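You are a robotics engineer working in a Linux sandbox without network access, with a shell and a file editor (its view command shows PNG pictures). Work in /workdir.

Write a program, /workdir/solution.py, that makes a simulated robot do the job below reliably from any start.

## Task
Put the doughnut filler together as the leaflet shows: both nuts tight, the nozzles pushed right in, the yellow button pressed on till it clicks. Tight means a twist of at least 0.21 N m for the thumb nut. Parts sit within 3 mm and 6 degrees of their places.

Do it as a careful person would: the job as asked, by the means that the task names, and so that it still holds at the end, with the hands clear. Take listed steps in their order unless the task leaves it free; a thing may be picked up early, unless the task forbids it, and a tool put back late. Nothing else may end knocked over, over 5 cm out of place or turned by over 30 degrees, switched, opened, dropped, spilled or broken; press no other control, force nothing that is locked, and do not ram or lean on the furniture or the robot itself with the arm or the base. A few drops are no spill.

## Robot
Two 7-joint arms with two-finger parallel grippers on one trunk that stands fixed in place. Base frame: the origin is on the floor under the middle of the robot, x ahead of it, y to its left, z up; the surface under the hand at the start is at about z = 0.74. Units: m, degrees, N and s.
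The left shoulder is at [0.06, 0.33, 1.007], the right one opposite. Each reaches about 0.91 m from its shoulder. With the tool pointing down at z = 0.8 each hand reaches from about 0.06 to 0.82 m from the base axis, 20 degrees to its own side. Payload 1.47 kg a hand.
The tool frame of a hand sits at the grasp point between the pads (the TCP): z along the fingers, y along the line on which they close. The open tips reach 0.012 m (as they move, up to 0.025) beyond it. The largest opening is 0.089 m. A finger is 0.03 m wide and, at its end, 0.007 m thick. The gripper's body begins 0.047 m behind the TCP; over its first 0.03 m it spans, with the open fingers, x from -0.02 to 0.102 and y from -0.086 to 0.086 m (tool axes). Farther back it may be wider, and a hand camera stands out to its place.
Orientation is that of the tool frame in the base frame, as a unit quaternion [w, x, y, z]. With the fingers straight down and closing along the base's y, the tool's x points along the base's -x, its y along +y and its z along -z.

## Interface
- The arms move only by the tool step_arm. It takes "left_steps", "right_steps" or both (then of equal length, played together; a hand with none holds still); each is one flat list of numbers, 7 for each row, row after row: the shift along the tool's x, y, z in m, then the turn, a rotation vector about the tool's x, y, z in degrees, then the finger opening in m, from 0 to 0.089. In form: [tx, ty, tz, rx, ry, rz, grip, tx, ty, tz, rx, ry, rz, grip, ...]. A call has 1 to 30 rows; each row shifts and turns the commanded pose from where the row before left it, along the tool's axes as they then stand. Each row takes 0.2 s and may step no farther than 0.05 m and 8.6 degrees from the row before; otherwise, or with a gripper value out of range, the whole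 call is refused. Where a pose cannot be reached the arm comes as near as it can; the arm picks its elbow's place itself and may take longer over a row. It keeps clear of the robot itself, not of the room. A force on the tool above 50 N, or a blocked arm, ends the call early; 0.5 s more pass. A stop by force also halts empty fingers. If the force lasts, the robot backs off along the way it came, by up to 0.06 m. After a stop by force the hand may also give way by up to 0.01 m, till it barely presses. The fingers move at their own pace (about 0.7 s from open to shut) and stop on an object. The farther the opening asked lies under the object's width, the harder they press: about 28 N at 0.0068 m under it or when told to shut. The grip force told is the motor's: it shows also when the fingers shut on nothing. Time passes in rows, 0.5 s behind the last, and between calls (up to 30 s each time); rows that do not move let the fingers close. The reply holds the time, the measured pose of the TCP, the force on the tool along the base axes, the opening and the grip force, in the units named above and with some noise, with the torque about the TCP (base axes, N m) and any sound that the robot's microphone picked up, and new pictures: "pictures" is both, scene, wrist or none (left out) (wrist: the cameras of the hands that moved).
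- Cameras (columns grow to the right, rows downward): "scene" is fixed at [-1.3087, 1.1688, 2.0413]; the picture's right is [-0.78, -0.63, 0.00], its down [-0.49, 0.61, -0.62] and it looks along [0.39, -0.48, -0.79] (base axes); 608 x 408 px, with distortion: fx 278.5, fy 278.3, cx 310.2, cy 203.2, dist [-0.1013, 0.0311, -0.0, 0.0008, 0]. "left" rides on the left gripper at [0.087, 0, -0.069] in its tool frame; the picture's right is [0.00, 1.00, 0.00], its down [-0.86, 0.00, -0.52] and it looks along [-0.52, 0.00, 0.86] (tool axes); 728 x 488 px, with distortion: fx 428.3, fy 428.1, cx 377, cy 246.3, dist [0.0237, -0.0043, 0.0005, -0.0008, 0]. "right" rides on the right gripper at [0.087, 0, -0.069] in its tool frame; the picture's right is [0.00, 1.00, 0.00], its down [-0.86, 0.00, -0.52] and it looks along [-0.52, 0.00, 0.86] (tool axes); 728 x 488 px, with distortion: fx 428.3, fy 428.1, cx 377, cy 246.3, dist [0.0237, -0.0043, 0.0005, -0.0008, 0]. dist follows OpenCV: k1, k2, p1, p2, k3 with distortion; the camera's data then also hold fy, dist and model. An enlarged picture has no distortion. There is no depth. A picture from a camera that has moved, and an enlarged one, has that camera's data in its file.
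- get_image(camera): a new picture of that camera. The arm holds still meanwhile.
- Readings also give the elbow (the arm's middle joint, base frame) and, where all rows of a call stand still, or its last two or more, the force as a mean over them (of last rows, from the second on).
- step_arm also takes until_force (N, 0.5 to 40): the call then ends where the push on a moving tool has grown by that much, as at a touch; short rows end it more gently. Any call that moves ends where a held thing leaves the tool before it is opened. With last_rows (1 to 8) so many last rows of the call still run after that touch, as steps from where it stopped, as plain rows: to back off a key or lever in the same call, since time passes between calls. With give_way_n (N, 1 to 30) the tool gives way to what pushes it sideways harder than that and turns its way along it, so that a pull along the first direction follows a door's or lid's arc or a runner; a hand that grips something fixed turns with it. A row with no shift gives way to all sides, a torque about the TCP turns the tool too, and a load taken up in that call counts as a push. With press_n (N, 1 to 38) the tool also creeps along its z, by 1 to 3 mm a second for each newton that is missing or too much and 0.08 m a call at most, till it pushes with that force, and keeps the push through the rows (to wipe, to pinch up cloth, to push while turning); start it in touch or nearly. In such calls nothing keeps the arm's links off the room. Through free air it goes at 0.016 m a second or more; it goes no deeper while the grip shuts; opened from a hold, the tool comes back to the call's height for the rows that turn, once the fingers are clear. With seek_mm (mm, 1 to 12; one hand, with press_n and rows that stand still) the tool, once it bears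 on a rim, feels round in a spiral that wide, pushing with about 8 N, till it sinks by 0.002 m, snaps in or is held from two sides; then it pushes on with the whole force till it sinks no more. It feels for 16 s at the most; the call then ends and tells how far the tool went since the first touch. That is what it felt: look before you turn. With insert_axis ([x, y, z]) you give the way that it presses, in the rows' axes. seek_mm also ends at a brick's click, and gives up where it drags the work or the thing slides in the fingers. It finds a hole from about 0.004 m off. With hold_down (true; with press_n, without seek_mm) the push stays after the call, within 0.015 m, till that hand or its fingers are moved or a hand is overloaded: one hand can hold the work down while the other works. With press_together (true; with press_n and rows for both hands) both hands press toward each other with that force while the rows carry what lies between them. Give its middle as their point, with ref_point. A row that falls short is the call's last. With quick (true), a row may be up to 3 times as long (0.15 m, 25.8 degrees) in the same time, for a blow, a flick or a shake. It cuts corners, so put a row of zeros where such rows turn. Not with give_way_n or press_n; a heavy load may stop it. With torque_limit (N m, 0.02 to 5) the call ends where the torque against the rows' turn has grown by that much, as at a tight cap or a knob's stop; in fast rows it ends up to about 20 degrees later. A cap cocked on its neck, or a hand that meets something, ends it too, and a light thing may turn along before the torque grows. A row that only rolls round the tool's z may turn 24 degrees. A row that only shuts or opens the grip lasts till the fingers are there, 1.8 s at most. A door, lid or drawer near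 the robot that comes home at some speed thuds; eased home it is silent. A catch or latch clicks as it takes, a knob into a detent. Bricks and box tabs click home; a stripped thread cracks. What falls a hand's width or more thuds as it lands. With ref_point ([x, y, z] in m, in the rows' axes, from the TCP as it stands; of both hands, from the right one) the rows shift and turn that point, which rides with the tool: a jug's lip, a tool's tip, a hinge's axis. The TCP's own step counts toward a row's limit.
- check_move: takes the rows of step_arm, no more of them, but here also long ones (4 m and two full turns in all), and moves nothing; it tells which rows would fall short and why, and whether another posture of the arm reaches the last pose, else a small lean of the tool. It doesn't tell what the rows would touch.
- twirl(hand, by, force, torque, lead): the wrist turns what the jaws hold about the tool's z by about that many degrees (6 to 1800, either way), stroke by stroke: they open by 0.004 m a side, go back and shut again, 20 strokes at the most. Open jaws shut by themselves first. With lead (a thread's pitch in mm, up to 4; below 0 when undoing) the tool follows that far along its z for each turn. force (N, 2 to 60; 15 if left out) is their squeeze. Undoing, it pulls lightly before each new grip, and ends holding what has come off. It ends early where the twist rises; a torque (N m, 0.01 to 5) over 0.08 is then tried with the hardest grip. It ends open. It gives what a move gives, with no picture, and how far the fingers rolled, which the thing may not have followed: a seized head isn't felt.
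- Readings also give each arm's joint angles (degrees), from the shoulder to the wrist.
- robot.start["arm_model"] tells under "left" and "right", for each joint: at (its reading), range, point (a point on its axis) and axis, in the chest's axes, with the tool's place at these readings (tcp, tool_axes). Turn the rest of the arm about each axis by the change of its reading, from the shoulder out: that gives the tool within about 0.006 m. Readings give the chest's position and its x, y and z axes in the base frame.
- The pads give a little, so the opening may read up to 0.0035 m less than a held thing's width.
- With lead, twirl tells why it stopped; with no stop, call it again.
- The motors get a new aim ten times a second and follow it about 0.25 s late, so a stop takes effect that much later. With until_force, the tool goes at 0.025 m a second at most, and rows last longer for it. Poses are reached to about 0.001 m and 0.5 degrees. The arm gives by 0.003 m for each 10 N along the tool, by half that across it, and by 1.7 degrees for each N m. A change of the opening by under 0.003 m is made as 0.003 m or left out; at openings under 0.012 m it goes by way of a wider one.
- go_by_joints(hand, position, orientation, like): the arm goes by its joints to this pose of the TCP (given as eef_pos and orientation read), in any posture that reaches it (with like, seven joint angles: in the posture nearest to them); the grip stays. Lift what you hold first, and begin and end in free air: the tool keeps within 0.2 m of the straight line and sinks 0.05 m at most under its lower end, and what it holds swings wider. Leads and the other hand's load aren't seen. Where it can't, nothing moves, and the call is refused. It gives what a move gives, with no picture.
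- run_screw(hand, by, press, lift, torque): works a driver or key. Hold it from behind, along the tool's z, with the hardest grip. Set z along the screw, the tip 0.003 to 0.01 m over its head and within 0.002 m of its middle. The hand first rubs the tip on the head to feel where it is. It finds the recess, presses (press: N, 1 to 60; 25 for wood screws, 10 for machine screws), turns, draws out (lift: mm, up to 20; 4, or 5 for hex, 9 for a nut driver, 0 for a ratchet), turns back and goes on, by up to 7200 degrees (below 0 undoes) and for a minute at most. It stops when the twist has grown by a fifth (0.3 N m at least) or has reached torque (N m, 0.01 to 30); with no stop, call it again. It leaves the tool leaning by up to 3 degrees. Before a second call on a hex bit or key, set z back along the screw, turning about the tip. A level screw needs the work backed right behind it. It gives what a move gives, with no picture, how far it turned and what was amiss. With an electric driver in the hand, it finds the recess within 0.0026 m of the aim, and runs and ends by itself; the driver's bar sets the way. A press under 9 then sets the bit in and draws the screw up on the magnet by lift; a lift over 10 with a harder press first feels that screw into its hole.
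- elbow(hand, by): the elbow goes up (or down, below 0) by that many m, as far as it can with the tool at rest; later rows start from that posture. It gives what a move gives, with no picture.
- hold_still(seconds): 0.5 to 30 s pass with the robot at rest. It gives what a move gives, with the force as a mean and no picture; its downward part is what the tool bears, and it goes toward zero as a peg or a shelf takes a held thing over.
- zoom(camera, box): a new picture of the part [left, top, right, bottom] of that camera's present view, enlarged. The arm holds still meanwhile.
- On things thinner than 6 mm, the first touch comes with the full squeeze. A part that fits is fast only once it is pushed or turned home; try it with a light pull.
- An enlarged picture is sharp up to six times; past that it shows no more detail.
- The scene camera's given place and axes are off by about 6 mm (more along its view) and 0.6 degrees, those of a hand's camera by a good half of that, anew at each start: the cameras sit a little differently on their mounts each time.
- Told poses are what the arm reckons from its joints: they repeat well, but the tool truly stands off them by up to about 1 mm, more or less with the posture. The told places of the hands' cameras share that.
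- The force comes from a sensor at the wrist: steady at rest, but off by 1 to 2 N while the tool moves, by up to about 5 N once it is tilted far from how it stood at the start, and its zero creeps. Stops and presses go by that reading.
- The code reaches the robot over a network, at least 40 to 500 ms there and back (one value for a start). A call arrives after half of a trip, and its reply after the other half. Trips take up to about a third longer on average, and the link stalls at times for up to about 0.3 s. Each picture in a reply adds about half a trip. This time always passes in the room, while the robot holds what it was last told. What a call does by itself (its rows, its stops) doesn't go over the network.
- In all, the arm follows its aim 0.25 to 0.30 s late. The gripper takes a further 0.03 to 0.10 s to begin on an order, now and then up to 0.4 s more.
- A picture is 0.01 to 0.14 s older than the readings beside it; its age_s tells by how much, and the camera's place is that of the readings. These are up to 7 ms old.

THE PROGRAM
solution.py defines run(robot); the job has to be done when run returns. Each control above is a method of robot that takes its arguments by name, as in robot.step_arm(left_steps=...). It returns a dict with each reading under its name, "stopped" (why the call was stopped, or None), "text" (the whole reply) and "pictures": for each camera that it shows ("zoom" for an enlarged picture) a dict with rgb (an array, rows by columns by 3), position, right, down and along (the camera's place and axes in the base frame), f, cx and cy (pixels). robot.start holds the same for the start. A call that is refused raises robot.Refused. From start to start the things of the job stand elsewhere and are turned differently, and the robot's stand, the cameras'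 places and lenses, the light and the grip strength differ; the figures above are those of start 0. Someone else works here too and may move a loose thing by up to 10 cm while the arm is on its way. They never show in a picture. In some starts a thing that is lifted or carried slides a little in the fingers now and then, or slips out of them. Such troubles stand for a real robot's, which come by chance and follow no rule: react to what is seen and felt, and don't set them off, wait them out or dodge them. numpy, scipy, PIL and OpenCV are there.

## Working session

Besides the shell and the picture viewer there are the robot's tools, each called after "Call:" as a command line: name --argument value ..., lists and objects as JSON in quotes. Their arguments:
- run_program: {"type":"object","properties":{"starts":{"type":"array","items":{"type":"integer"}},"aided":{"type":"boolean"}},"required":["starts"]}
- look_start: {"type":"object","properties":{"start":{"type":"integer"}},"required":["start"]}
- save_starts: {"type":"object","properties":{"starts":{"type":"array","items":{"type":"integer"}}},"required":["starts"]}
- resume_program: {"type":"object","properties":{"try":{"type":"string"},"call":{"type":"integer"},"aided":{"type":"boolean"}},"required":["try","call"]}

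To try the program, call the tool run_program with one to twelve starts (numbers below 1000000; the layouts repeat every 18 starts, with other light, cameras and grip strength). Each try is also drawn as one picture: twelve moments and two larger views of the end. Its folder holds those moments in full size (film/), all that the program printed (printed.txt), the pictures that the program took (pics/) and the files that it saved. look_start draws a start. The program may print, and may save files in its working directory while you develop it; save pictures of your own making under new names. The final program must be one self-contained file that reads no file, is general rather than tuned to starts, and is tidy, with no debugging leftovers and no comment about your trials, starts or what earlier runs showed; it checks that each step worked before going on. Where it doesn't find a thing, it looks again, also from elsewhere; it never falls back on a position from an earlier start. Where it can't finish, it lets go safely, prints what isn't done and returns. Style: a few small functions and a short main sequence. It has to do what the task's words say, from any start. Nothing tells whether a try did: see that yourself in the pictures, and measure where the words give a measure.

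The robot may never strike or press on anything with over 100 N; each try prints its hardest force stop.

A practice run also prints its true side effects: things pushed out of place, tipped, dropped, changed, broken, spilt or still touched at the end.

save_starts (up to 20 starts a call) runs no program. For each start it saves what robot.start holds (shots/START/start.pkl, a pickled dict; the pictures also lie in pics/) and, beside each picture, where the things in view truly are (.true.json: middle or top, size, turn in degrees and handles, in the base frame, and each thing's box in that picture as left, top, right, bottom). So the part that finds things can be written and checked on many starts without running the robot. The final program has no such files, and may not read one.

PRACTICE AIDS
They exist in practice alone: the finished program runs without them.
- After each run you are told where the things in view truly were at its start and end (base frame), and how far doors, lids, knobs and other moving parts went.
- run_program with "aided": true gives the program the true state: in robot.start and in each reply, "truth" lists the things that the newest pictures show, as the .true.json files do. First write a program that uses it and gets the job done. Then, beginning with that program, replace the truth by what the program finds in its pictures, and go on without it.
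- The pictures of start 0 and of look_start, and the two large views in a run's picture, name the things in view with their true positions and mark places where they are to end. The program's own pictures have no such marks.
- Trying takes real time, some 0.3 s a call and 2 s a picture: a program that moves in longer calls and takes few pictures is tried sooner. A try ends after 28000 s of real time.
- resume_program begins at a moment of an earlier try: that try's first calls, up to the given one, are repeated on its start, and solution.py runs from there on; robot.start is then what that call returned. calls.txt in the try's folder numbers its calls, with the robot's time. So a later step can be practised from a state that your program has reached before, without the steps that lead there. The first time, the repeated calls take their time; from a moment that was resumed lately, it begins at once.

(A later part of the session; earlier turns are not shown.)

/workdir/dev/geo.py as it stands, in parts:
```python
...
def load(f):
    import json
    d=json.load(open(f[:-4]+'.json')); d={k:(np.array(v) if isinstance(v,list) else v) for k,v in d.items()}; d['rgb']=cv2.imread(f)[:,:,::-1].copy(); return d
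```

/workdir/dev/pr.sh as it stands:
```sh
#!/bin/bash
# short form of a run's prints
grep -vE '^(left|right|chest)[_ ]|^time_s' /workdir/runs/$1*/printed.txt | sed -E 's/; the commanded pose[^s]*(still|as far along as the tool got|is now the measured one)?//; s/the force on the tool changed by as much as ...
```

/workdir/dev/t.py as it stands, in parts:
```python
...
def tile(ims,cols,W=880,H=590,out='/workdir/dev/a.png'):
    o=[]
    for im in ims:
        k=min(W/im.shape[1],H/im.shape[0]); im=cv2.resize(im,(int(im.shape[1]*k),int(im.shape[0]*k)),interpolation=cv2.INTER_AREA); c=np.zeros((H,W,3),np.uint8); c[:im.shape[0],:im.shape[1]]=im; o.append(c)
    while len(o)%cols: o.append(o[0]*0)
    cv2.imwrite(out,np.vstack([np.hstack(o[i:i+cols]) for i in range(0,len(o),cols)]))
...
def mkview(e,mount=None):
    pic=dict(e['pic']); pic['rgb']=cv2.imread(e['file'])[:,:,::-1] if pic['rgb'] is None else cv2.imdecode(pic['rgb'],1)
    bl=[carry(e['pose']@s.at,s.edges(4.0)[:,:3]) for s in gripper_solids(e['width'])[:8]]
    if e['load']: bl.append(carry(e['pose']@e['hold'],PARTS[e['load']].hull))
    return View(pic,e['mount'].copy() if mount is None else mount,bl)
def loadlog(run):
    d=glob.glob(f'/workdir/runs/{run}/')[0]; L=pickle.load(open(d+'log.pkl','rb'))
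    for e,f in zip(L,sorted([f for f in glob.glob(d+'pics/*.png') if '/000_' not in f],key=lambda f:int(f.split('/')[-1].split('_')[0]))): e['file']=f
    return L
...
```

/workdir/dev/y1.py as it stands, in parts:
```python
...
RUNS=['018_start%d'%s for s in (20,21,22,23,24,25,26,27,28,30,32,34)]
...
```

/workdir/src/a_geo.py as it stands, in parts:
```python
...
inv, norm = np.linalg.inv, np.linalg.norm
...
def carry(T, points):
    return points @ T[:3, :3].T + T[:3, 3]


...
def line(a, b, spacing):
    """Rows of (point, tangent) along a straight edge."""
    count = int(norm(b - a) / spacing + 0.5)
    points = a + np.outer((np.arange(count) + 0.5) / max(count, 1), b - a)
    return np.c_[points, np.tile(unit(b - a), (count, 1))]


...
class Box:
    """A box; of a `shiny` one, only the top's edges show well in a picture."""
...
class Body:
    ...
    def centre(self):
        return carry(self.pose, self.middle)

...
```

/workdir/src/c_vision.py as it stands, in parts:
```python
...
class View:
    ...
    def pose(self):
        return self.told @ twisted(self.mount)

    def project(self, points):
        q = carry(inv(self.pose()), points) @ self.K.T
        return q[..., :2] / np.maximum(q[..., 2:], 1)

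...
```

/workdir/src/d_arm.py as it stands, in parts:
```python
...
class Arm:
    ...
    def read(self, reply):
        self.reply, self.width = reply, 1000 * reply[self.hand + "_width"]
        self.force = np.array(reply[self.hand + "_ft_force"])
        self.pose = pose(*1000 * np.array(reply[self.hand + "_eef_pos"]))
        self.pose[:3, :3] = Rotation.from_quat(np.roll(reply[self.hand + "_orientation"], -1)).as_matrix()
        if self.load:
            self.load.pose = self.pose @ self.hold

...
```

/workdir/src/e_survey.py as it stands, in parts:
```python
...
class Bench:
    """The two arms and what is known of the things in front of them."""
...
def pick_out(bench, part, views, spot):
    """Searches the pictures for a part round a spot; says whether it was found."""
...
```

```bash
cd /workdir && python3 dev/y1.py | cut -c1-200; for r in 20 22 24 26 30 32; do echo "--- $r"; dev/pr.sh 018_start$r 170 | awk '/== hopper/{f=1} /== lid/{f=0} f' | grep -v "machine view\|truth\|SEEDED" | head -22; done
```

```text
018_start20 120 True [0.26 0.27 0.  ] tilt 0 believed 0.0 w 6.5 [-11.78 -43.2  146.8  -14.85  -0.12 179.77]
018_start20 121 False [-0.82  0.6   0.46] tilt 1 believed 0.3 w 6.5 [-11.72 -42.97 146.8  -14.17  -0.11 179.77]
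018_start20 122 False [-0.42  1.42  0.83] tilt 1 believed 0.3 w 6.5 [-11.98 -43.28 146.67 -14.17  -0.97 179.48]
018_start21 115 True [-1.14  1.34 -0.  ] tilt 0 believed 0.0 w 6.4 [  11.98  -44.22  146.7    14.99   -0.09 -179.93]
018_start21 116 False [-0.55  0.15  0.03] tilt 0 believed 0.3 w 6.4 [  11.69  -43.06  146.7    14.11   -0.09 -179.93]
018_start21 117 False [-0.25 -0.05  0.77] tilt 1 believed 0.2 w 6.4 [ 11.31 -43.24 146.2   14.13  -1.   179.66]
018_start22 101 True [1.46 0.49 0.  ] tilt 0 believed 0.0 w 6.4 [-11.68 -43.56 147.2  -14.95  -0.03 179.84]
018_start22 106 True [0.49 0.22 0.  ] tilt 1 believed 0.0 w 6.4 [ -43.93   11.9   146.8  -104.98   -0.23 -179.89]
018_start22 107 False [2.16 1.9  0.13] tilt 0 believed 0.0 w 6.4 [ -43.89   11.88  146.8  -107.18   -0.23 -179.88]
018_start22 108 False [1.62 1.86 0.42] tilt 0 believed 0.0 w 6.4 [ -43.89   11.88  146.8  -107.18   -0.23 -179.88]
018_start25 108 True [-5.32  0.   -2.47] tilt 4 believed 0.0 w 6.9 [-13.51 -45.88 143.    -0.14 -15.06 179.9 ]
018_start25 109 False [-4.8   0.   -2.46] tilt 4 believed 0.2 w 6.9 [-13.51 -45.31 143.    -0.24 -15.06 179.92]
018_start25 110 False [ 4.87 -0.69 -1.82] tilt 12 believed 0.0 w 6.9 [ -13.29  -45.02  143.36   -0.21  -23.04 -179.93]
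018_start25 118 True [1.61 0.8  0.38] tilt 65 believed 65.6 w 8.0 [  5.58  45.99 144.5  165.04  29.95 179.94]
018_start26 143 True [-7.8  -0.86  0.56] tilt 64 believed 65.7 w 8.7 [   1.68  -46.65  140.46   14.57  -60.13 -179.83]
018_start30 127 True [0.02 0.36 0.  ] tilt 0 believed 0.0 w 6.5 [ -11.92  -44.13  146.6   -14.95   -0.16 -179.97]
018_start30 128 False [-0.17  0.75  0.12] tilt 0 believed 0.1 w 6.5 [ -11.72  -43.3   146.6   -14.22   -0.16 -179.98]
018_start30 129 False [-0.59  0.36 -0.04] tilt 0 believed 0.1 w 6.5 [ -11.72  -43.3   146.6   -14.22   -0.16 -179.98]
018_start32 136 True [-1.48 -2.04  3.95] tilt 65 believed 65.4 w 7.3 [   4.84  -45.62  144.65   14.83  -29.62 -179.73]
018_start32 137 False [ 0.2  -1.65  6.13] tilt 3 believed 0.2 w 6.8 [   4.5   -44.08  144.69   11.55  -29.57 -178.11]
018_start32 138 False [ 1.98 -0.47  2.48] tilt 2 believed 0.1 w 6.8 [   3.52  -43.59  149.25   12.4   -30.15 -179.73]
018_start32 139 False [ 8.29 -0.82  4.55] tilt 7 believed 0.0 w 6.5 [  3.71 -42.98 150.06  12.86 -29.7  179.36]
018_start32 140 False [1.3  0.23 1.91] tilt 1 believed 0.2 w 6.5 [  4.02 -43.34 150.22  12.94 -24.08 178.83]
018_start32 141 False [ 8.97 -0.2   4.02] tilt 8 believed 0.1 w 6.5 [  4.02 -43.34 150.22  12.94 -24.08 178.83]
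018_start32 142 False [2.17 0.06 1.92] tilt 2 believed 0.2 w 6.5 [  5.11 -42.66 150.29  12.88 -17.34 178.52]
018_start32 147 True [-0.15  0.47  1.25] tilt 65 believed 65.4 w 6.8 [-14.45 -43.33 145.74 -15.19 -14.9  179.91]
018_start32 148 False [ 1.21 -0.34  1.1 ] tilt 1 believed 0.1 w 6.8 [ -14.18  -42.37  145.74  -16.05  -14.9  -179.87]
018_start32 149 False [-0.34 -0.33  0.97] tilt 1 believed 0.3 w 6.8 [-13.94 -41.6  146.96 -15.68 -14.   178.84]
pan 24 mean [ 0.3  -0.12 -0.1   0.  ] sd [0.69 0.5  1.37 0.55] max [1.32 0.87 6.5  2.  ]
block 16 mean [ 0.19 -0.16  0.11  0.  ] sd [3.57 0.44 1.59 1.22] max [9.79 0.99 6.1  5.  ]
valve 11 mean [ 0.24 -0.22 -0.53  0.  ] sd [0.35 0.6  0.38 0.29] max [0.68 1.3  0.9  1.  ]
sleeve 17 mean [ 0.14 -0.23 -0.2   0.  ] sd [ 0.81  0.62  0.63 57.95] max [  2.16   1.54   1.35 180.  ]
gasket 11 mean [-0.03 -0.17 -0.2   0.  ] sd [0.6  0.21 0.6  0.66] max [1.33 0.47 1.56 2.  ]
plate 10 mean [ 0.59 -0.15 -0.5   0.  ] sd [0.48 0.3  0.3  0.64] max [0.99 0.55 1.2  2.  ]
nut 16 mean [ 0.22 -0.57 -0.    0.  ] sd [0.69 0.68 0.34 0.39] max [1.46 1.84 0.6  1.  ]
nozzle 38 mean [ 0.32 -0.21  0.1  15.  ] sd [ 0.48  0.43  0.63 45.58] max [  1.23   1.15   1.57 159.  ]
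plunger 14 mean [ 0.16 -0.24 -0.45  0.  ] sd [0.73 0.51 1.12 0.52] max [1.83 1.01 3.1  2.  ]
button 8 mean [ 0.17 -0.09 -0.06  0.  ] sd [0.7  0.82 0.34 0.7 ] max [1.23 1.85 0.79 2.  ]
hopper 18 mean [0.71 0.03 0.8  1.  ] sd [3.18 0.89 2.05 3.24] max [ 8.97  1.9   6.13 12.  ]
lid 4 mean [ 0.73 -0.52 -0.05  0.  ] sd [0.72 0.8  0.6  0.  ] max [2.27 1.5  1.19 0.  ]
--- 20
[449 1080s] == hopper 22:02:21 cpu 844
[453 1093s] pick hopper right lean 0 view 119 q 0.48 moved [0.2  0.05 0.   0.   0.   0.  ]
[456 1098s]   gripped 6.5 28.3 force [0.3 0.  0.5] off [-0.2  -0.83 -0.25 -0.15  0.12 -0.23]
[457 1099s]   held view 120 q 0.55 side [-0.    0.23 -0.    0.68  0.   -0.  ] seen [ 0.22  0.1  -0.62  0.   -0.22  0.06]
[458 1101s]   lifted 6.5 force [ 0.4  0.2 -2.4]
[461 1110s]   carried [207. 207. 220. 220. 279. 328. 360. 360. 360. 360. 342.] off 1.0 None [ 21.6  17.1  20.8  79.7  -6.   83.7 -74.8]
[462 1111s]   host q 0.65 moved [ 0.09  1.27  0.   -0.21]
[462 1111s]   hold view 121 q 0.27 0.56 slid 2.4 [ 0.17 -0.36 -0.13 -0.   -0.86  0.29]
[464 1114s]   host q 0.62 moved [-0.06 -0.    0.   -0.01]
[464 1114s]   hold view 122 q 0.31 0.57 slid 0.5 [-0.2   0.38 -0.05 -0.01 -0.05 -0.02]
[466 1118s]   lowered True short 19.3 off [-0.17  1.14  0.01  0.31 -0.08 -0.28] [ 0.1  0.2 -1.9] [0.01, -0.06, 0.0] 
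[467 1127s]   sought True short 0.9 off [ 0.22 -2.03 -0.01 -0.2  -0.36  0.63] [ 0.   0.1 -2.3] [0.02, -0.09, 0.0] 
[470 1131s]   placed view [123] q 0.77 misfit [0.81 1.63 0.3 ]
--- 22
[388 959s] == hopper 21:49:36 cpu 118
[391 966s] pick hopper left lean 0 view 100 q 0.44 moved [-1.59  0.1  -0.    0.   -0.   -0.  ]
[394 972s]   gripped 6.4 28.0 force [ 0.1 -0.7  1.9] off [-0.01 -0.5  -0.65 -0.05  0.03 -0.16]
[395 973s]   held view 101 q 0.40 side [ 0.   -0.26 -0.   -1.12 -0.    0.  ] seen [ 0.29  0.1   0.11  0.   -0.55  0.13]
[396 975s]   lifted 6.4 force [ 0.  -0.9 -1.5]
[398 977s]   TEST DROP hopper at 2/24 [721.19  65.59 799.43 -93.72   0.1   -0.07]
hopper: the hopper slipped out of the fingers (test)
[399 979s]   SETBACK [721.19  65.59 799.43 -93.72   0.1   -0.07]
[410 1004s] pick hopper left lean 0 view 105 q 0.49 moved [-0.73  0.22  0.    0.   -0.   -0.  ]
[413 1009s]   gripped 6.4 27.4 force [ 0.7 -0.6  0.7] off [-0.12 -0.08 -0.25 -0.02  0.23  0.11]
[414 1010s]   held view 106 q 0.44 side [ 0.    0.05 -0.   -2.21 -0.    0.  ] seen [ 0.11  0.14  0.09 -0.   -0.15  0.22]
[415 1012s]   lifted 6.4 force [ 0.5 -0.4 -2. ]
[417 1018s]   carried [207. 207. 207. 207. 207. 277. 327. 327.] off 0.9 None [  5.1   3.6 -16.4  96.6   0.8  79.6 -29. ]
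[418 1019s]   host q 0.68 moved [ 1.43 -1.19  0.    0.43]
[418 1019s]   hold view 107 q 0.30 0.53 slid 1.2 [-0.09  0.33  1.1  -0.01  0.02  0.17]
[420 1022s]   host q 0.70 moved [ 0.01 -0.02  0.    0.06]
[420 1022s]   hold view 108 q 0.26 0.49 slid 1.6 [-0.37  0.02  1.52 -0.01 -0.01  0.26]
[422 1027s]   lowered True short 14.6 off [-0.03 -0.16 -0.    0.12  0.    0.06] [ 0.  -0.6 -1.1] [0.03, 0.05, -0.03] 
[423 1037s]   sought True short -1.7 off [ 0.56  5.41  0.02 -2.77  0.22  2.06] [-0.3 -0.9 -1.1] [0.08, 0.02, -0.03] 
[426 1040s]   placed view [109] q 0.70 misfit [1.31 2.36 0.5 ]
[433 1058s]   placed view [109, 110, 111, 112] q 0.50 misfit [1.38 0.55 0.74]
--- 24
--- 26
[529 1564s] == hopper 21:54:30 cpu 147
hopper: no hand can bring the hopper to its place
[529 1564s]   SETBACK [ 797.18 -281.86  744.    -89.88   -0.      0.  ]
[537 1616s] relay to [ 699.93 -162.06  763.     -0.      0.      0.  ]
[540 1629s] pick hopper right lean 10 view 142 q 0.33 moved [-0.36 -6.57 -2.1   0.44 -0.08 -0.98]
[543 1634s]   gripped 8.7 28.0 force [-0.3 -1.2  0.8] off [ 0.38 -0.11  0.27  0.22  0.13 -0.2 ]
[544 1636s]   held view 143 q 0.42 side [ 0.    2.35  0.   -1.36 -0.   -0.  ] seen [-4.21  0.06 -1.16 -0.09 -2.16 -0.03]
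[545 1638s]   lifted 8.7 force [-0.2 -0.2 -0.8]
[547 1643s]   TEST DROP hopper at 16/18 [ 692.77 -181.01  804.23   -6.15    8.25    5.58]
hopper: the hopper slipped out of the fingers (test)
[548 1645s]   SETBACK [ 692.77 -181.01  804.23   -6.15    8.25    5.58]
hopper: no hand can bring the hopper to its place
[558 1667s]   SETBACK [ 691.74 -186.62  762.     -0.02   -0.      0.  ]
[558 1667s] GAVE UP the hopper could not be dealt with
[558 1667s] == end 21:57:02 cpu 216
--- 30
[516 1377s] == hopper 21:57:58 cpu 245
[519 1385s] pick hopper right lean 0 view 126 q 0.49 moved [0.46 0.71 0.   0.   0.   0.  ]
[522 1389s]   gripped 6.5 27.8 force [ 0.7 -0.2 -0.3] off [-0.1   0.11 -0.05 -0.05  0.16  0.03]
[523 1390s]   held view 127 q 0.53 side [ 0.    0.85 -0.    0.73  0.   -0.  ] seen [ 0.28  0.12 -0.64  0.   -0.11 -0.02]
[524 1392s]   lifted 6.5 force [ 0.7 -0.5 -2.7]
[524 1392s]   carry by joints
[527 1397s]   host q 0.67 moved [-0.39  0.01  0.   -0.21]
[527 1397s]   hold view 128 q 0.30 0.56 slid 1.0 [-0.08  0.15  0.18  0.01 -0.19 -0.22]
[529 1402s]   host q 0.59 moved [-0.05 -0.03  0.   -0.04]
[529 1402s]   hold view 129 q 0.18 0.53 slid 2.4 [-0.61 -0.25 -0.17 -0.   -0.67  0.05]
[531 1405s]   lowered True short 17.0 off [ 0.03  0.53  0.   -0.25 -0.06  0.3 ] [ 0.8 -0.4 -0.8] [0.11, 0.1, -0.01] 
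[532 1409s]   sought True short 2.0 off [ 0.34  0.26  0.01 -0.25 -0.37  0.14] [ 0.9 -0.5 -2.3] [0.06, 0.22, -0.02] 
[533 1411s]   lowered True short 2.0 off [ 0.31  0.48  0.   -0.25 -0.42  0.24] [ 1.  -0.5 -2.4] [0.07, 0.21, -0.02] 
[536 1414s]   placed view [130] q 0.76 misfit [1.   2.87 0.26]
[543 1427s]   placed view [130, 131, 132, 133] q 0.61 misfit [0.84 1.72 0.37]
--- 32
[479 1124s] == hopper 21:48:20 cpu 205
[483 1133s] pick hopper right lean 0 view 131 q 0.04 moved [ 0.05  4.62  0.   -0.   -0.   -0.  ]
hopper: the hopper is not where it was
[483 1133s]   SETBACK [ 645.3  -326.88  744.    -88.56    0.     -0.  ]
[494 1162s] pick hopper right lean 37 view 135 q 0.45 moved [ 0.15 -6.31  0.48  1.07  0.05 -2.33]
[497 1166s]   gripped 7.3 28.1 force [0.3 0.  1.2] off [-0.85 -0.28 -0.23  0.14 -0.38  0.19]
[498 1167s]   held view 136 q 0.33 side [ 0.    1.58 -0.   -2.86 -0.    0.  ] seen [-0.52  0.03  0.12  0.06  1.37  0.11]
[499 1169s]   lifted 6.8 force [-0.5 -0.3 -0.9]
[502 1179s]   carried [127. 132. 137. 144. 152. 160. 169. 188. 242. 317. 322. 325.] off 0.8 None [-27.6  18.5  70.3 102.5 -19.1  42.4   4.4]
[503 1180s]   host q 0.57 moved [ 0.2  -0.13  0.    0.15]
[503 1180s]   hold view 137 q 0.19 0.60 slid 4.9 [-1.55  0.71  4.36  0.74 -0.57  1.2 ]
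[505 1183s]   host q 0.59 moved [ 0.21  0.12 -0.    0.05]
[505 1183s]   hold view 138 q 0.43 0.77 slid 1.8 [-0.68  0.54  0.55  0.41  0.44  0.68]
[507 1187s]   lowered True short 21.3 off [-0.45  0.52 -0.25 -0.14  0.06  0.24] [ 0.2 -0.1  0.9] [-0.1, 0.04, 0.02] 
[508 1204s]   sought False short 19.0 off [-0.42  5.05 -0.18 -3.1   1.24  2.09] [1.3 1.  5.6] [0.26, -0.14, -0.09] 
[509 1205s]   lowered True short 19.8 off [-0.67  4.2  -0.34 -3.16  0.86  2.14] [-0.5  1.   1.9] [0.05, 0.16, 0.02] 
[510 1223s]   sought False short 17.1 off [-2.87  7.49 -1.55 -6.6   1.16  4.03] [ 2.6 -0.4  6.9] [0.17, -0.06, -0.09] 
[511 1224s]   lowered True short 17.4 off [-2.93  7.42 -1.59 -6.6   0.87  4.29] [-0.3 -0.2  1.9] [-0.06, 0.15, 0.03] 
[512 1241s]   sought False short 18.0 off [-4.91  5.32 -2.74 -8.74  1.6   5.37] [ 2.  -3.6 10.5] [-0.2, 0.16, 0.05] 
[513 1243s]   go: off by 8.2
[516 1247s]   carried [329.] off 1.3 None [-24.8  15.4  66.6 103.1 -16.6  41.6   2. ]
[517 1249s]   host q 0.55 moved [ 0.01  0.18 -0.   -0.05]
```

```bash
cd /workdir && cp -r src src_018 && cat > dev/w1.py <<'E'
# offline test of pick_out on logged finds: python3 dev/w1.py [filter] [k/n]
exec(open('/workdir/dev/y1.py').read().split("if __name__")[0])
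VERB='-v' in sys.argv
def note(*a):
    if VERB: print(*a)
def cases(runs=RUNS):
    for r in runs:
        if not glob.glob(f'/workdir/runs/{r}/finds.pkl'): continue
        L=loadlog(r); seen=set()
        for f in pickle.load(open(f'/workdir/runs/{r}/finds.pkl','rb')):
            t=f['truth']
            if not t or not f['views']: continue
            c=1000*np.array(t['centre']); key=(f['part'],tuple((c/10).round()))
            if key in seen or norm((c-f['spot'])[:2])>150: continue
            seen.add(key); yield r,L,f,c
def setup(L,f):
    e=L[f['views'][0]]; bench=Bench(FakeRobot)
    for n,T in e['poses'].items(): bench.parts[n].pose=T
    for b,T in zip(bench.boards,e['boards']): b.pose=T
    bench.machine=[bench.parts[n] for n in e['machine']]
    bench.keep_out.append(Body([Box(600, 10, z, z + 31) for z in range(0, 310, 31)], bench.boards[0].pose @ pose(20, 200, roll=-25)))
    V=[mkview(L[i]) for i in f['views']]
    for v,i in zip(V,f['views']): v.index=i
    return bench,bench.parts[f['part']],V
if __name__=='__main__':
    args=[a for a in sys.argv[1:] if a[0]!='-']; flt=args[0] if args else ''; k,n=map(int,(args[1] if len(args)>1 else '0/1').split('/'))
    import re
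    for i,(r,L,f,c) in enumerate(cases()):
        tag=f"{r[-2:]} {f['part']} {f['views'][0]}"
        if i%n!=k or not re.search(flt,tag): continue
        bench,part,V=setup(L,f); t0=time.time(); ok=pick_out(bench,part,V,f['spot'])
        err=norm(part.centre()-c); tilt=np.degrees(np.arccos(part.pose[2,2].clip(-1,1)))
        print('%-18s'%tag,'FOUND' if ok and err<4 else 'WRONG' if ok else 'miss ','err %.1f'%err,'tilt %.0f/%d'%(tilt,f['truth']['tilt']),'z %.0f'%c[2],'%.0fs'%(time.time()-t0),flush=True)
E
(timeout 570 python3 dev/w1.py . 0/2 > /tmp/o1 2>&1 & timeout 570 python3 dev/w1.py . 1/2 > /tmp/o2 2>&1; wait); cat /tmp/o1 /tmp/o2 | sort
```

```text
20 block 21        FOUND err 1.4 tilt 0/0 z 783 15s
20 gasket 42       miss  err 33.1 tilt 0/0 z 771 23s
20 nozzle 1 79     FOUND err 0.8 tilt 94/12 z 812 0s
20 nozzle 2 92     miss  err 36.8 tilt 90/11 z 771 10s
20 nozzle 2 96     miss  err 81.7 tilt 92/12 z 771 9s
20 nut 2 64        FOUND err 0.9 tilt 1/0 z 777 15s
20 plate 51        miss  err 30.8 tilt 0/0 z 782 29s
21 block 21        miss  err 101.0 tilt 2/0 z 809 18s
21 gasket 46       miss  err 37.7 tilt 0/0 z 771 23s
21 nozzle 2 86     FOUND err 1.6 tilt 93/12 z 812 0s
21 nozzle 2 94     FOUND err 1.0 tilt 92/12 z 812 0s
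21 nut 2 63        miss  err 38.1 tilt 0/0 z 777 14s
21 sleeve 37       FOUND err 1.5 tilt 0/0 z 778 6s
22 gasket 33       FOUND err 2.0 tilt 2/3 z 767 22s
22 hopper 102      FOUND err 1.9 tilt 0/0 z 835 41s
22 lid 115         FOUND err 3.0 tilt 0/0 z 780 1s
22 nozzle 1 61     miss  err 61.6 tilt 89/169 z 779 9s
22 nozzle 2 74     miss  err 144.3 tilt 64/76 z 749 9s
22 plunger 82      FOUND err 2.0 tilt 0/0 z 810 9s
23 base 15         FOUND err 0.9 tilt 0/0 z 804 18s
23 base 19         FOUND err 0.3 tilt 0/0 z 804 0s
23 gasket 50       FOUND err 0.6 tilt 4/4 z 786 21s
23 nozzle 1 83     FOUND err 1.6 tilt 84/58 z 771 9s
23 nozzle 1 88     miss  err 11.0 tilt 90/15 z 771 7s
23 nozzle 2 107    FOUND err 1.2 tilt 93/34 z 812 0s
23 nut 2 75        FOUND err 1.0 tilt 179/180 z 755 15s
23 plate 62        WRONG err 16.6 tilt 8/172 z 750 27s
23 plunger 128     miss  err 294.7 tilt 0/90 z 748 8s
23 sleeve 40       FOUND err 1.6 tilt 90/90 z 775 6s
24 block 31        miss  err 93.4 tilt 0/0 z 809 15s
24 nozzle 2 90     FOUND err 1.1 tilt 93/12 z 812 0s
24 nut 1 56        FOUND err 1.2 tilt 1/0 z 755 15s
24 pan 16          FOUND err 0.7 tilt 15/15 z 766 7s
24 pan 21          FOUND err 1.0 tilt 14/14 z 765 6s
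24 plunger 108     miss  err 236.7 tilt 0/90 z 747 8s
25 base 15         FOUND err 1.1 tilt 0/0 z 804 18s
25 base 19         FOUND err 1.1 tilt 0/0 z 804 0s
25 button 93       FOUND err 2.4 tilt 3/0 z 776 13s
25 button 99       miss  err 1.9 tilt 0/0 z 925 14s
25 hopper 104      FOUND err 0.5 tilt 0/0 z 817 0s
25 hopper 114      miss  err 186.0 tilt 2/65 z 781 45s
25 nozzle 1 70     WRONG err 115.9 tilt 91/41 z 771 9s
25 nut 1 58        FOUND err 1.3 tilt 179/180 z 755 16s
25 pan 24          miss  err 94.8 tilt 0/21 z 798 7s
26 base 15         FOUND err 0.7 tilt 0/0 z 804 0s
26 button 132      miss  err 1.4 tilt 0/0 z 925 15s
26 gasket 55       FOUND err 0.7 tilt 14/167 z 761 24s
26 hopper 139      WRONG err 4.0 tilt 66/65 z 781 44s
26 hopper 144      FOUND err 0.7 tilt 1/0 z 835 43s
26 nozzle 1 95     FOUND err 1.0 tilt 93/34 z 812 0s
26 nozzle 2 113    miss  err 43.9 tilt 92/129 z 771 8s
26 nut 2 76        FOUND err 2.0 tilt 3/0 z 777 14s
26 pan 19          FOUND err 1.1 tilt 1/0 z 772 6s
26 pan 24          FOUND err 1.3 tilt 0/0 z 772 7s
26 plate 63        WRONG err 16.9 tilt 16/164 z 762 30s
26 sleeve 45       FOUND err 0.6 tilt 0/0 z 756 7s
27 gasket 45       WRONG err 91.2 tilt 4/0 z 771 22s
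27 gasket 55       FOUND err 1.3 tilt 4/4 z 850 0s
27 nut 2 72        FOUND err 1.4 tilt 180/180 z 755 16s
27 plunger 99      WRONG err 6.0 tilt 89/90 z 747 9s
27 sleeve 32       FOUND err 1.1 tilt 0/0 z 756 7s
28 block 24        miss  err 42.5 tilt 0/27 z 861 16s
30 base 138        miss  err 1.4 tilt 0/0 z 804 16s
30 block 30        miss  err 48.0 tilt 0/29 z 863 17s
30 button 114      FOUND err 1.3 tilt 67/65 z 779 11s
30 button 120      miss  err 2.5 tilt 0/0 z 925 14s
30 lid 141         miss  err 1.4 tilt 0/0 z 1007 2s
30 nozzle 2 99     miss  err 101.1 tilt 92/32 z 749 10s
30 nut 2 86        FOUND err 1.2 tilt 90/88 z 754 13s
30 pan 15          FOUND err 1.4 tilt 1/0 z 772 7s
30 pan 20          FOUND err 1.0 tilt 16/17 z 765 6s
30 sleeve 57       FOUND err 0.7 tilt 0/180 z 756 5s
30 sleeve 62       FOUND err 1.4 tilt 89/90 z 774 0s
30 valve 39        FOUND err 0.6 tilt 101/102 z 771 6s
30 valve 47        FOUND err 1.6 tilt 0/0 z 775 0s
32 hopper 132      miss  err 139.4 tilt 0/65 z 781 42s
32 nozzle 2 110    FOUND err 1.6 tilt 94/124 z 812 0s
32 nut 2 80        FOUND err 1.3 tilt 179/180 z 755 17s
32 sleeve 34       FOUND err 0.7 tilt 0/0 z 778 7s
32 valve 25        miss  err 88.7 tilt 0/0 z 785 7s
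34 hopper 124      FOUND err 0.2 tilt 0/0 z 817 0s
34 nozzle 1 74     FOUND err 1.0 tilt 94/14 z 813 0s
34 plate 47        WRONG err 16.0 tilt 4/176 z 755 28s
34 plunger 108     FOUND err 1.4 tilt 0/0 z 810 8s
34 valve 26        FOUND err 0.6 tilt 101/102 z 748 9s
```

```bash
cd /workdir && cat > dev/w2.py <<'E'
exec(open('/workdir/dev/w1.py').read().split("if __name__")[0])
import re
ims=[]
for r,L,f,c in cases():
    tag=f"{r[-2:]} {f['part']} {f['views'][0]}"
    if not re.search(sys.argv[1],tag): continue
    V=[mkview(L[i]) for i in f['views']]
    for v in V[:int(sys.argv[2])]:
        im=v.rgb[:,:,::-1].copy(); u=v.project(c[None])[0].astype(int); cv2.circle(im,tuple(map(int,u)),90,(0,0,255),1); im=im[::-1,::-1].copy(); cv2.putText(im,tag,(10,30),0,1,(0,255,255),2); ims.append(im)
tile(ims,3,600,402)
E
python3 dev/w2.py '20 nozzle 2 96|22 nozzle|23 plunger|24 plunger|25 hopper 114|25 nozzle|27 plunger|30 nozzle|32 hopper|32 valve|28 block' 1
```

```text
Traceback (most recent call last):
  File "/workdir/dev/w2.py", line 1, in <module>
    exec(open('/workdir/dev/w1.py').read().split("if __name__")[0])
    ~~~~^^^^^^^^^^^^^^^^^^^^^^^^^^^^^^^^^^^^^^^^^^^^^^^^^^^^^^^^^^^
  File "<string>", line 2
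    exec(open('/workdir/dev/y1.py').read().split("
                                                 ^
SyntaxError: unterminated string literal (detected at line 2)
```

View /workdir/dev/a.png

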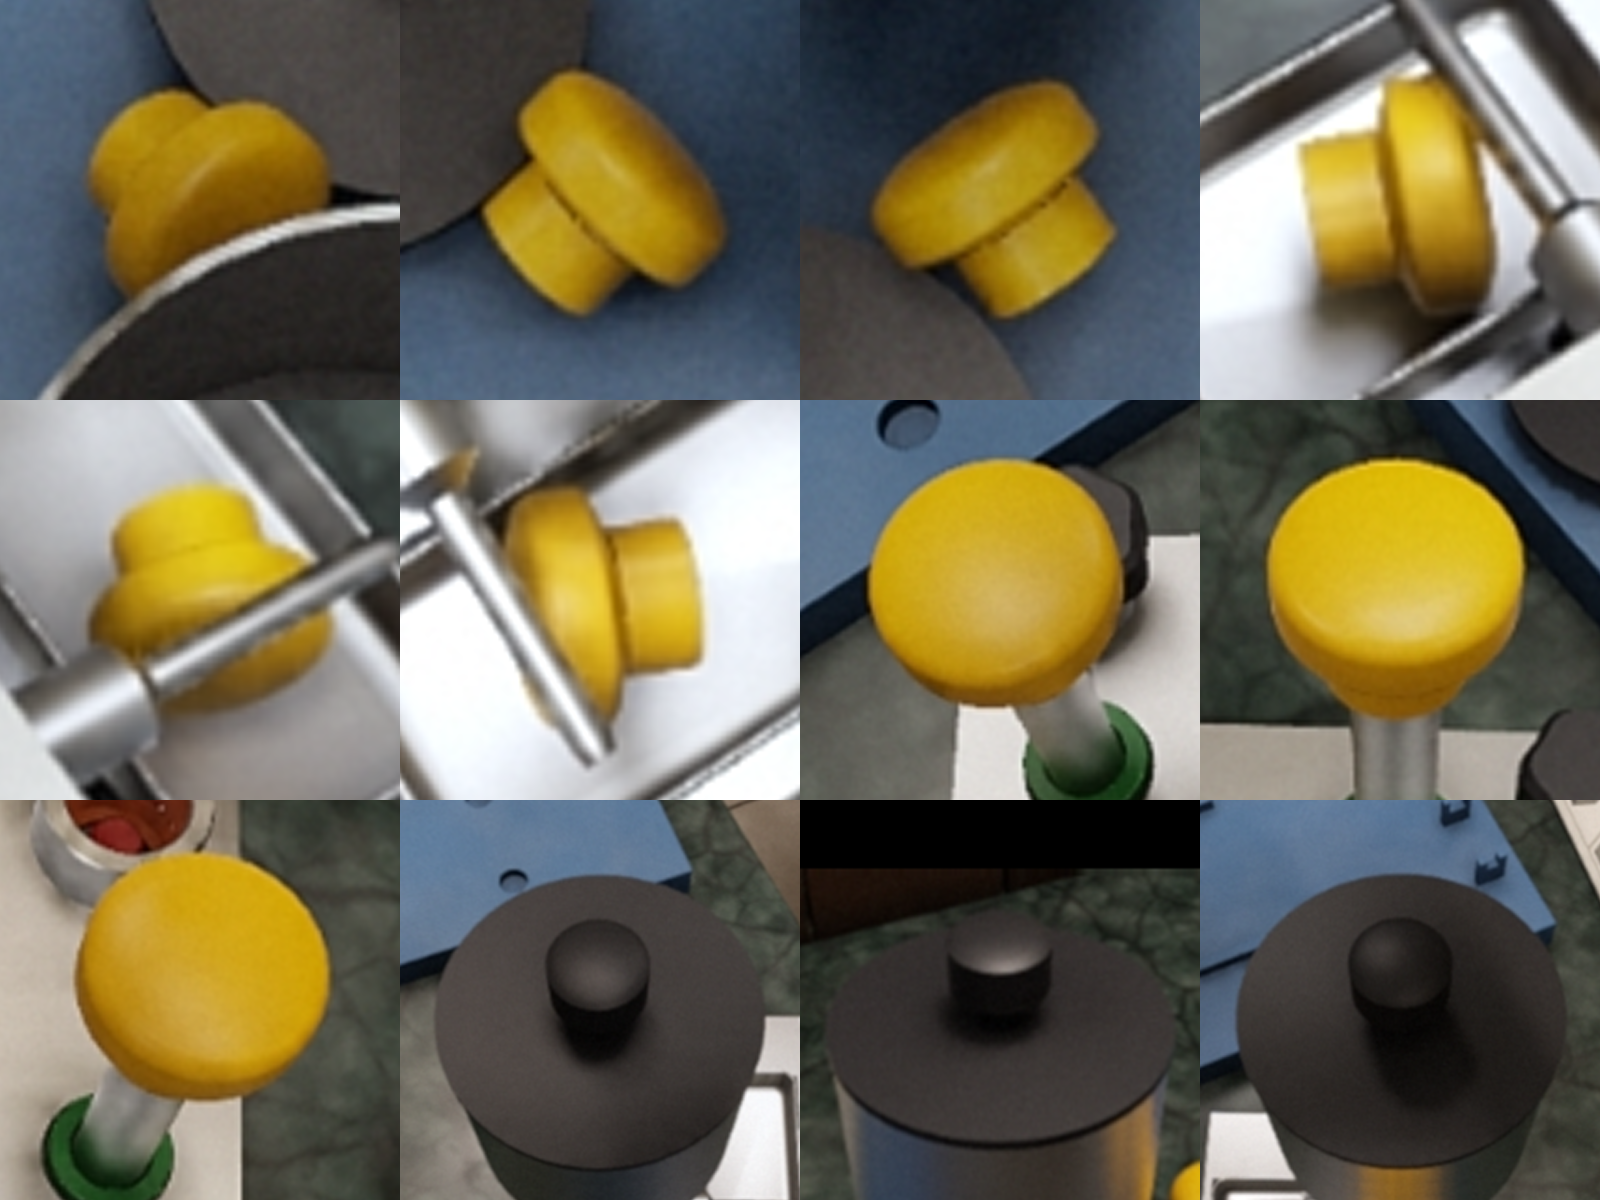

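```bash
cd /workdir && sed -i '1s/.*/exec(open("\/workdir\/dev\/w1.py").read().rsplit("if __name__",1)[0])/' dev/w2.py && python3 dev/w2.py '20 nozzle 2 96|22 nozzle|23 plunger|24 plunger|25 hopper 114|25 nozzle|27 plunger|30 nozzle|32 hopper|32 valve|28 block' 1
```

```text
(no output)
```

View /workdir/dev/a.png

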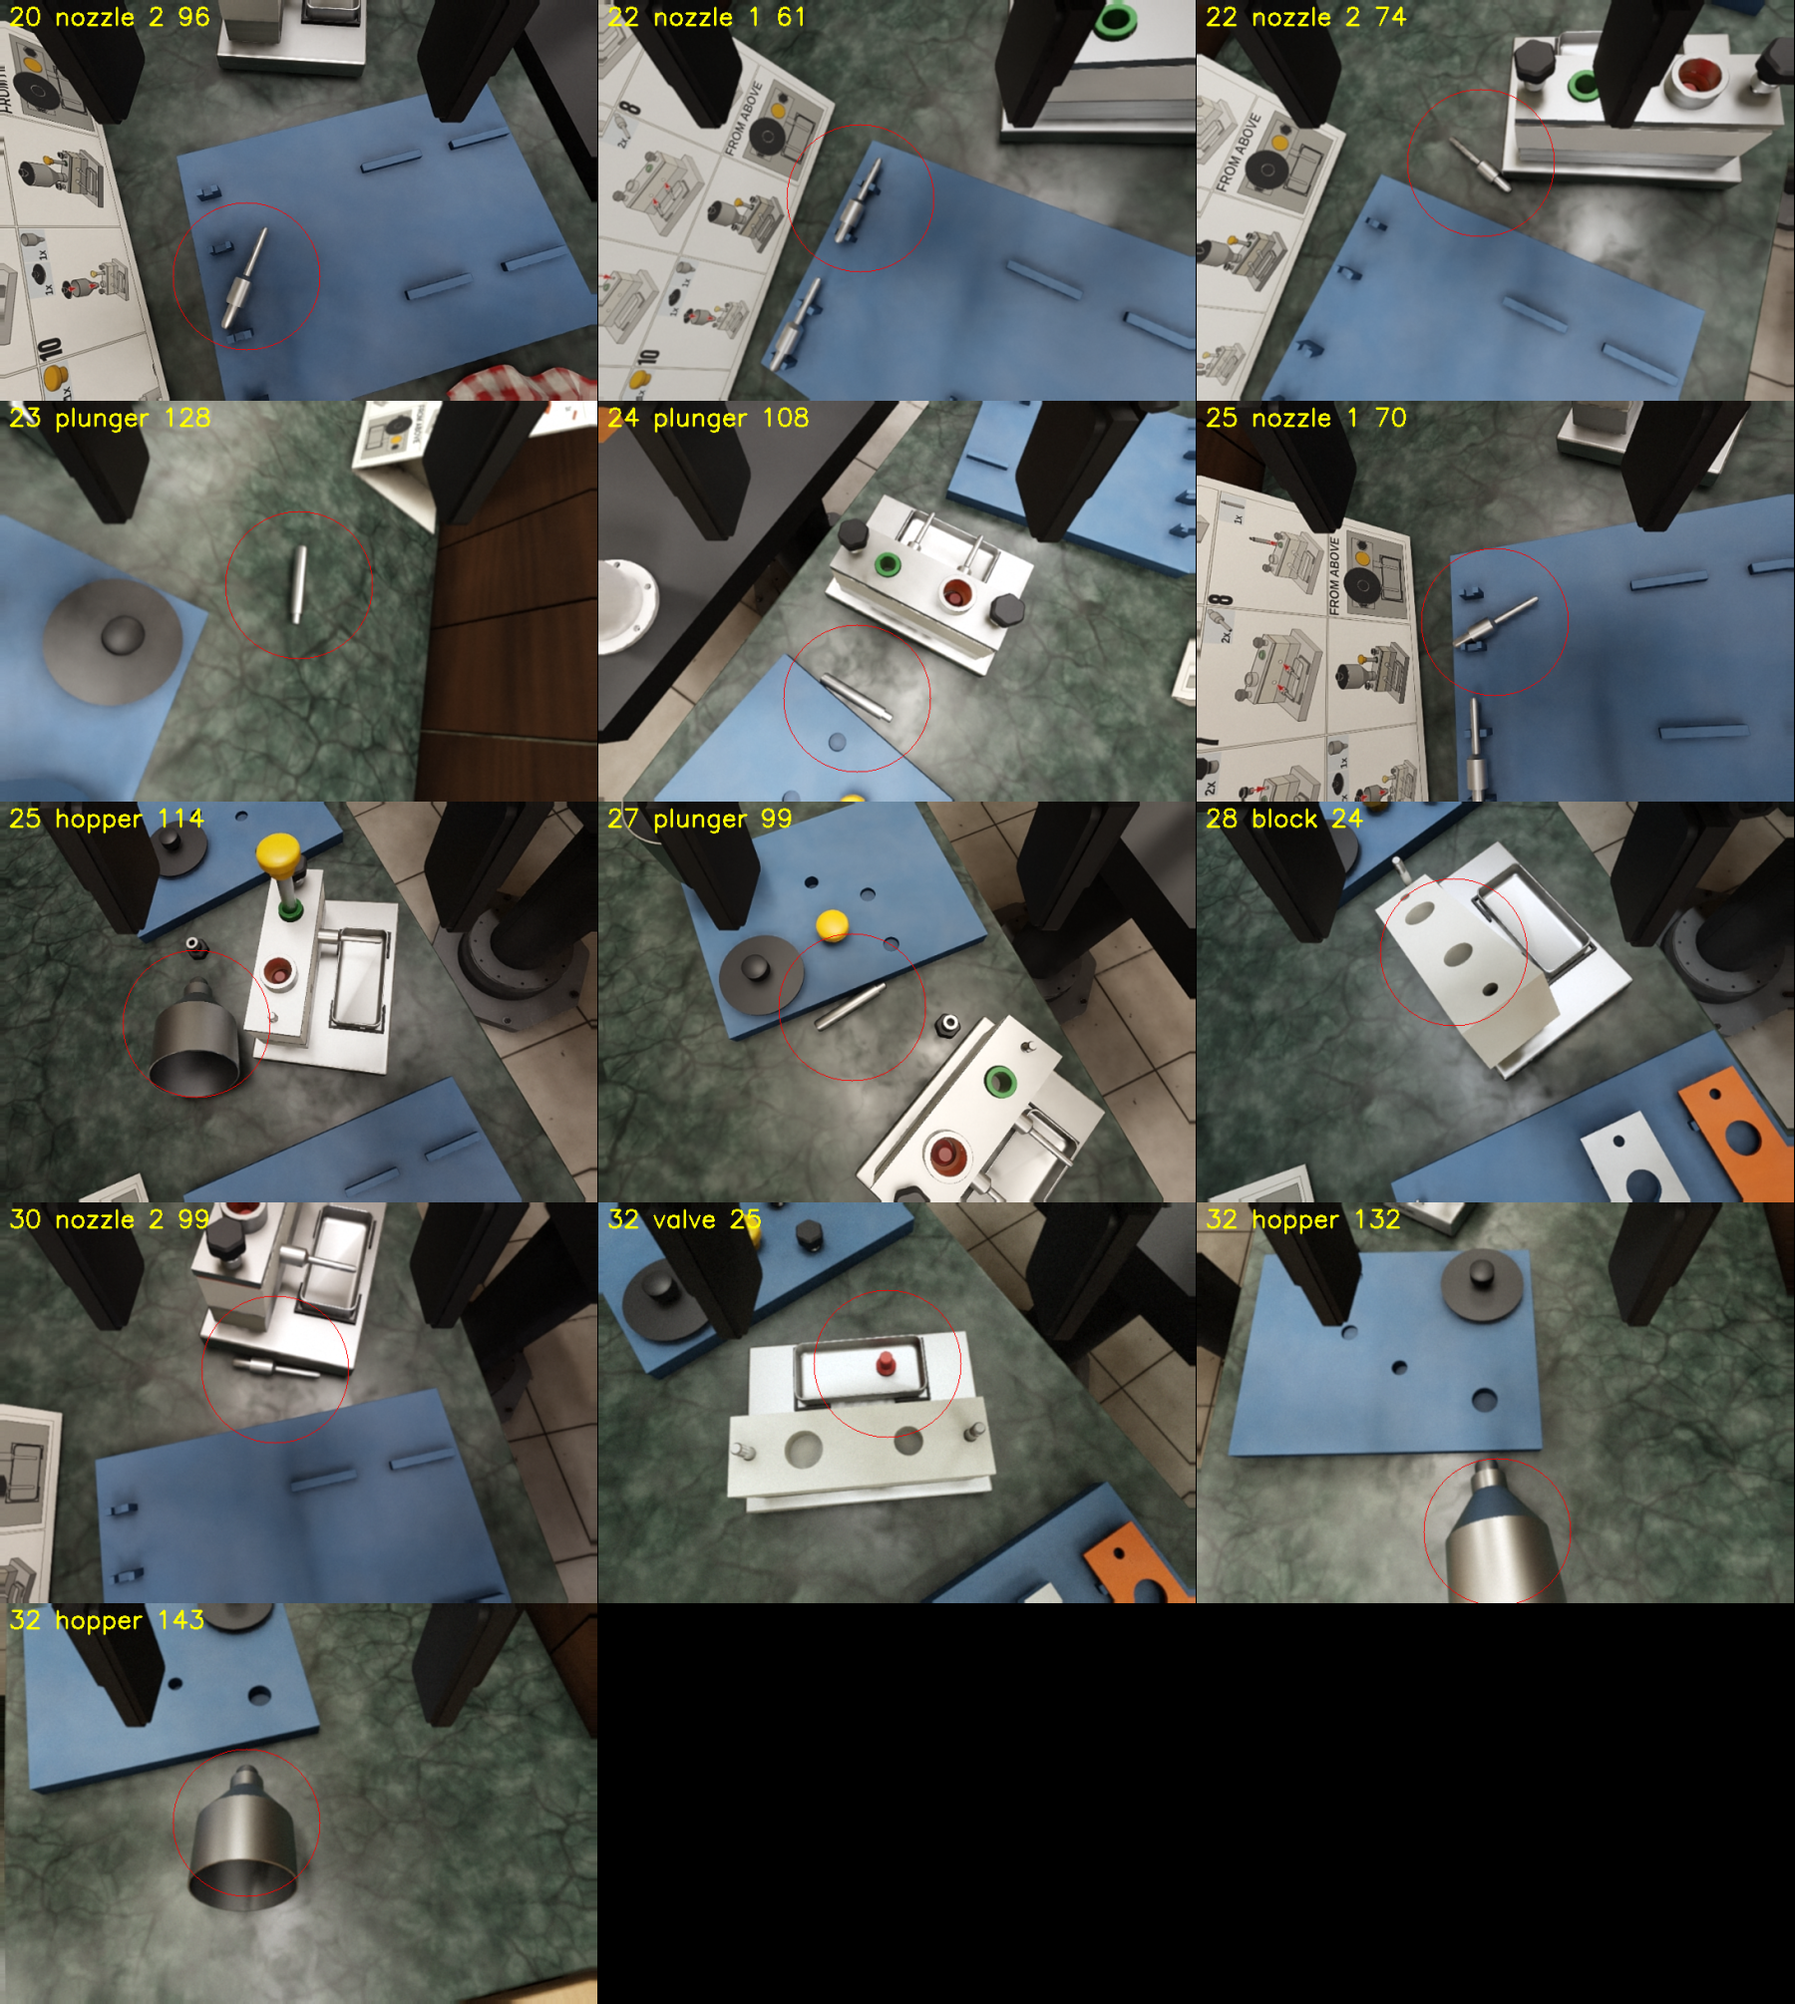

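```bash
cd /workdir && cat > dev/w3.py <<'E'
exec(open("/workdir/dev/w1.py").read().rsplit("if __name__",1)[0])
def ortho(v,B,z,x0,x1,y0,y1,s=4):
    y,x=np.mgrid[y1:y0:-1/s,x0:x1:1/s]; P=carry(B,np.dstack([x,y,0*x+z])); im=cv2.remap(v.rgb[:,:,::-1],v.project(P).astype(np.float32),None,cv2.INTER_CUBIC)
    im=cv2.convertScaleAbs(im,alpha=1.5)
    for a in range(-(-x0//20)*20,x1,20): cv2.line(im,((a-x0)*s,0),((a-x0)*s,12),(0,255,255),1); cv2.putText(im,str(a),((a-x0)*s-12,26),0,.4,(0,255,255),1)
    for a in range(-(-y0//20)*20,y1,20): cv2.line(im,(0,(y1-a)*s),(12,(y1-a)*s),(0,255,255),1); cv2.putText(im,str(a),(14,(y1-a)*s+4),0,.4,(0,255,255),1)
    return im
if __name__=='__main__':
  L=loadlog('018_start20'); ims=[]
  for i in (96,97,98):
    v=mkview(L[i]); B=L[i]['boards'][0]; print(carry(inv(B),v.pose()[:3,3])); ims.append(ortho(v,B,30,-130,130,-170,170,3))
  tile(ims,3,780,1020)
E
python3 dev/w3.py
```

```text
[-35.02  94.03 344.1 ]
[ 55.68  63.21 358.39]
[147.03  48.73 344.5 ]
```

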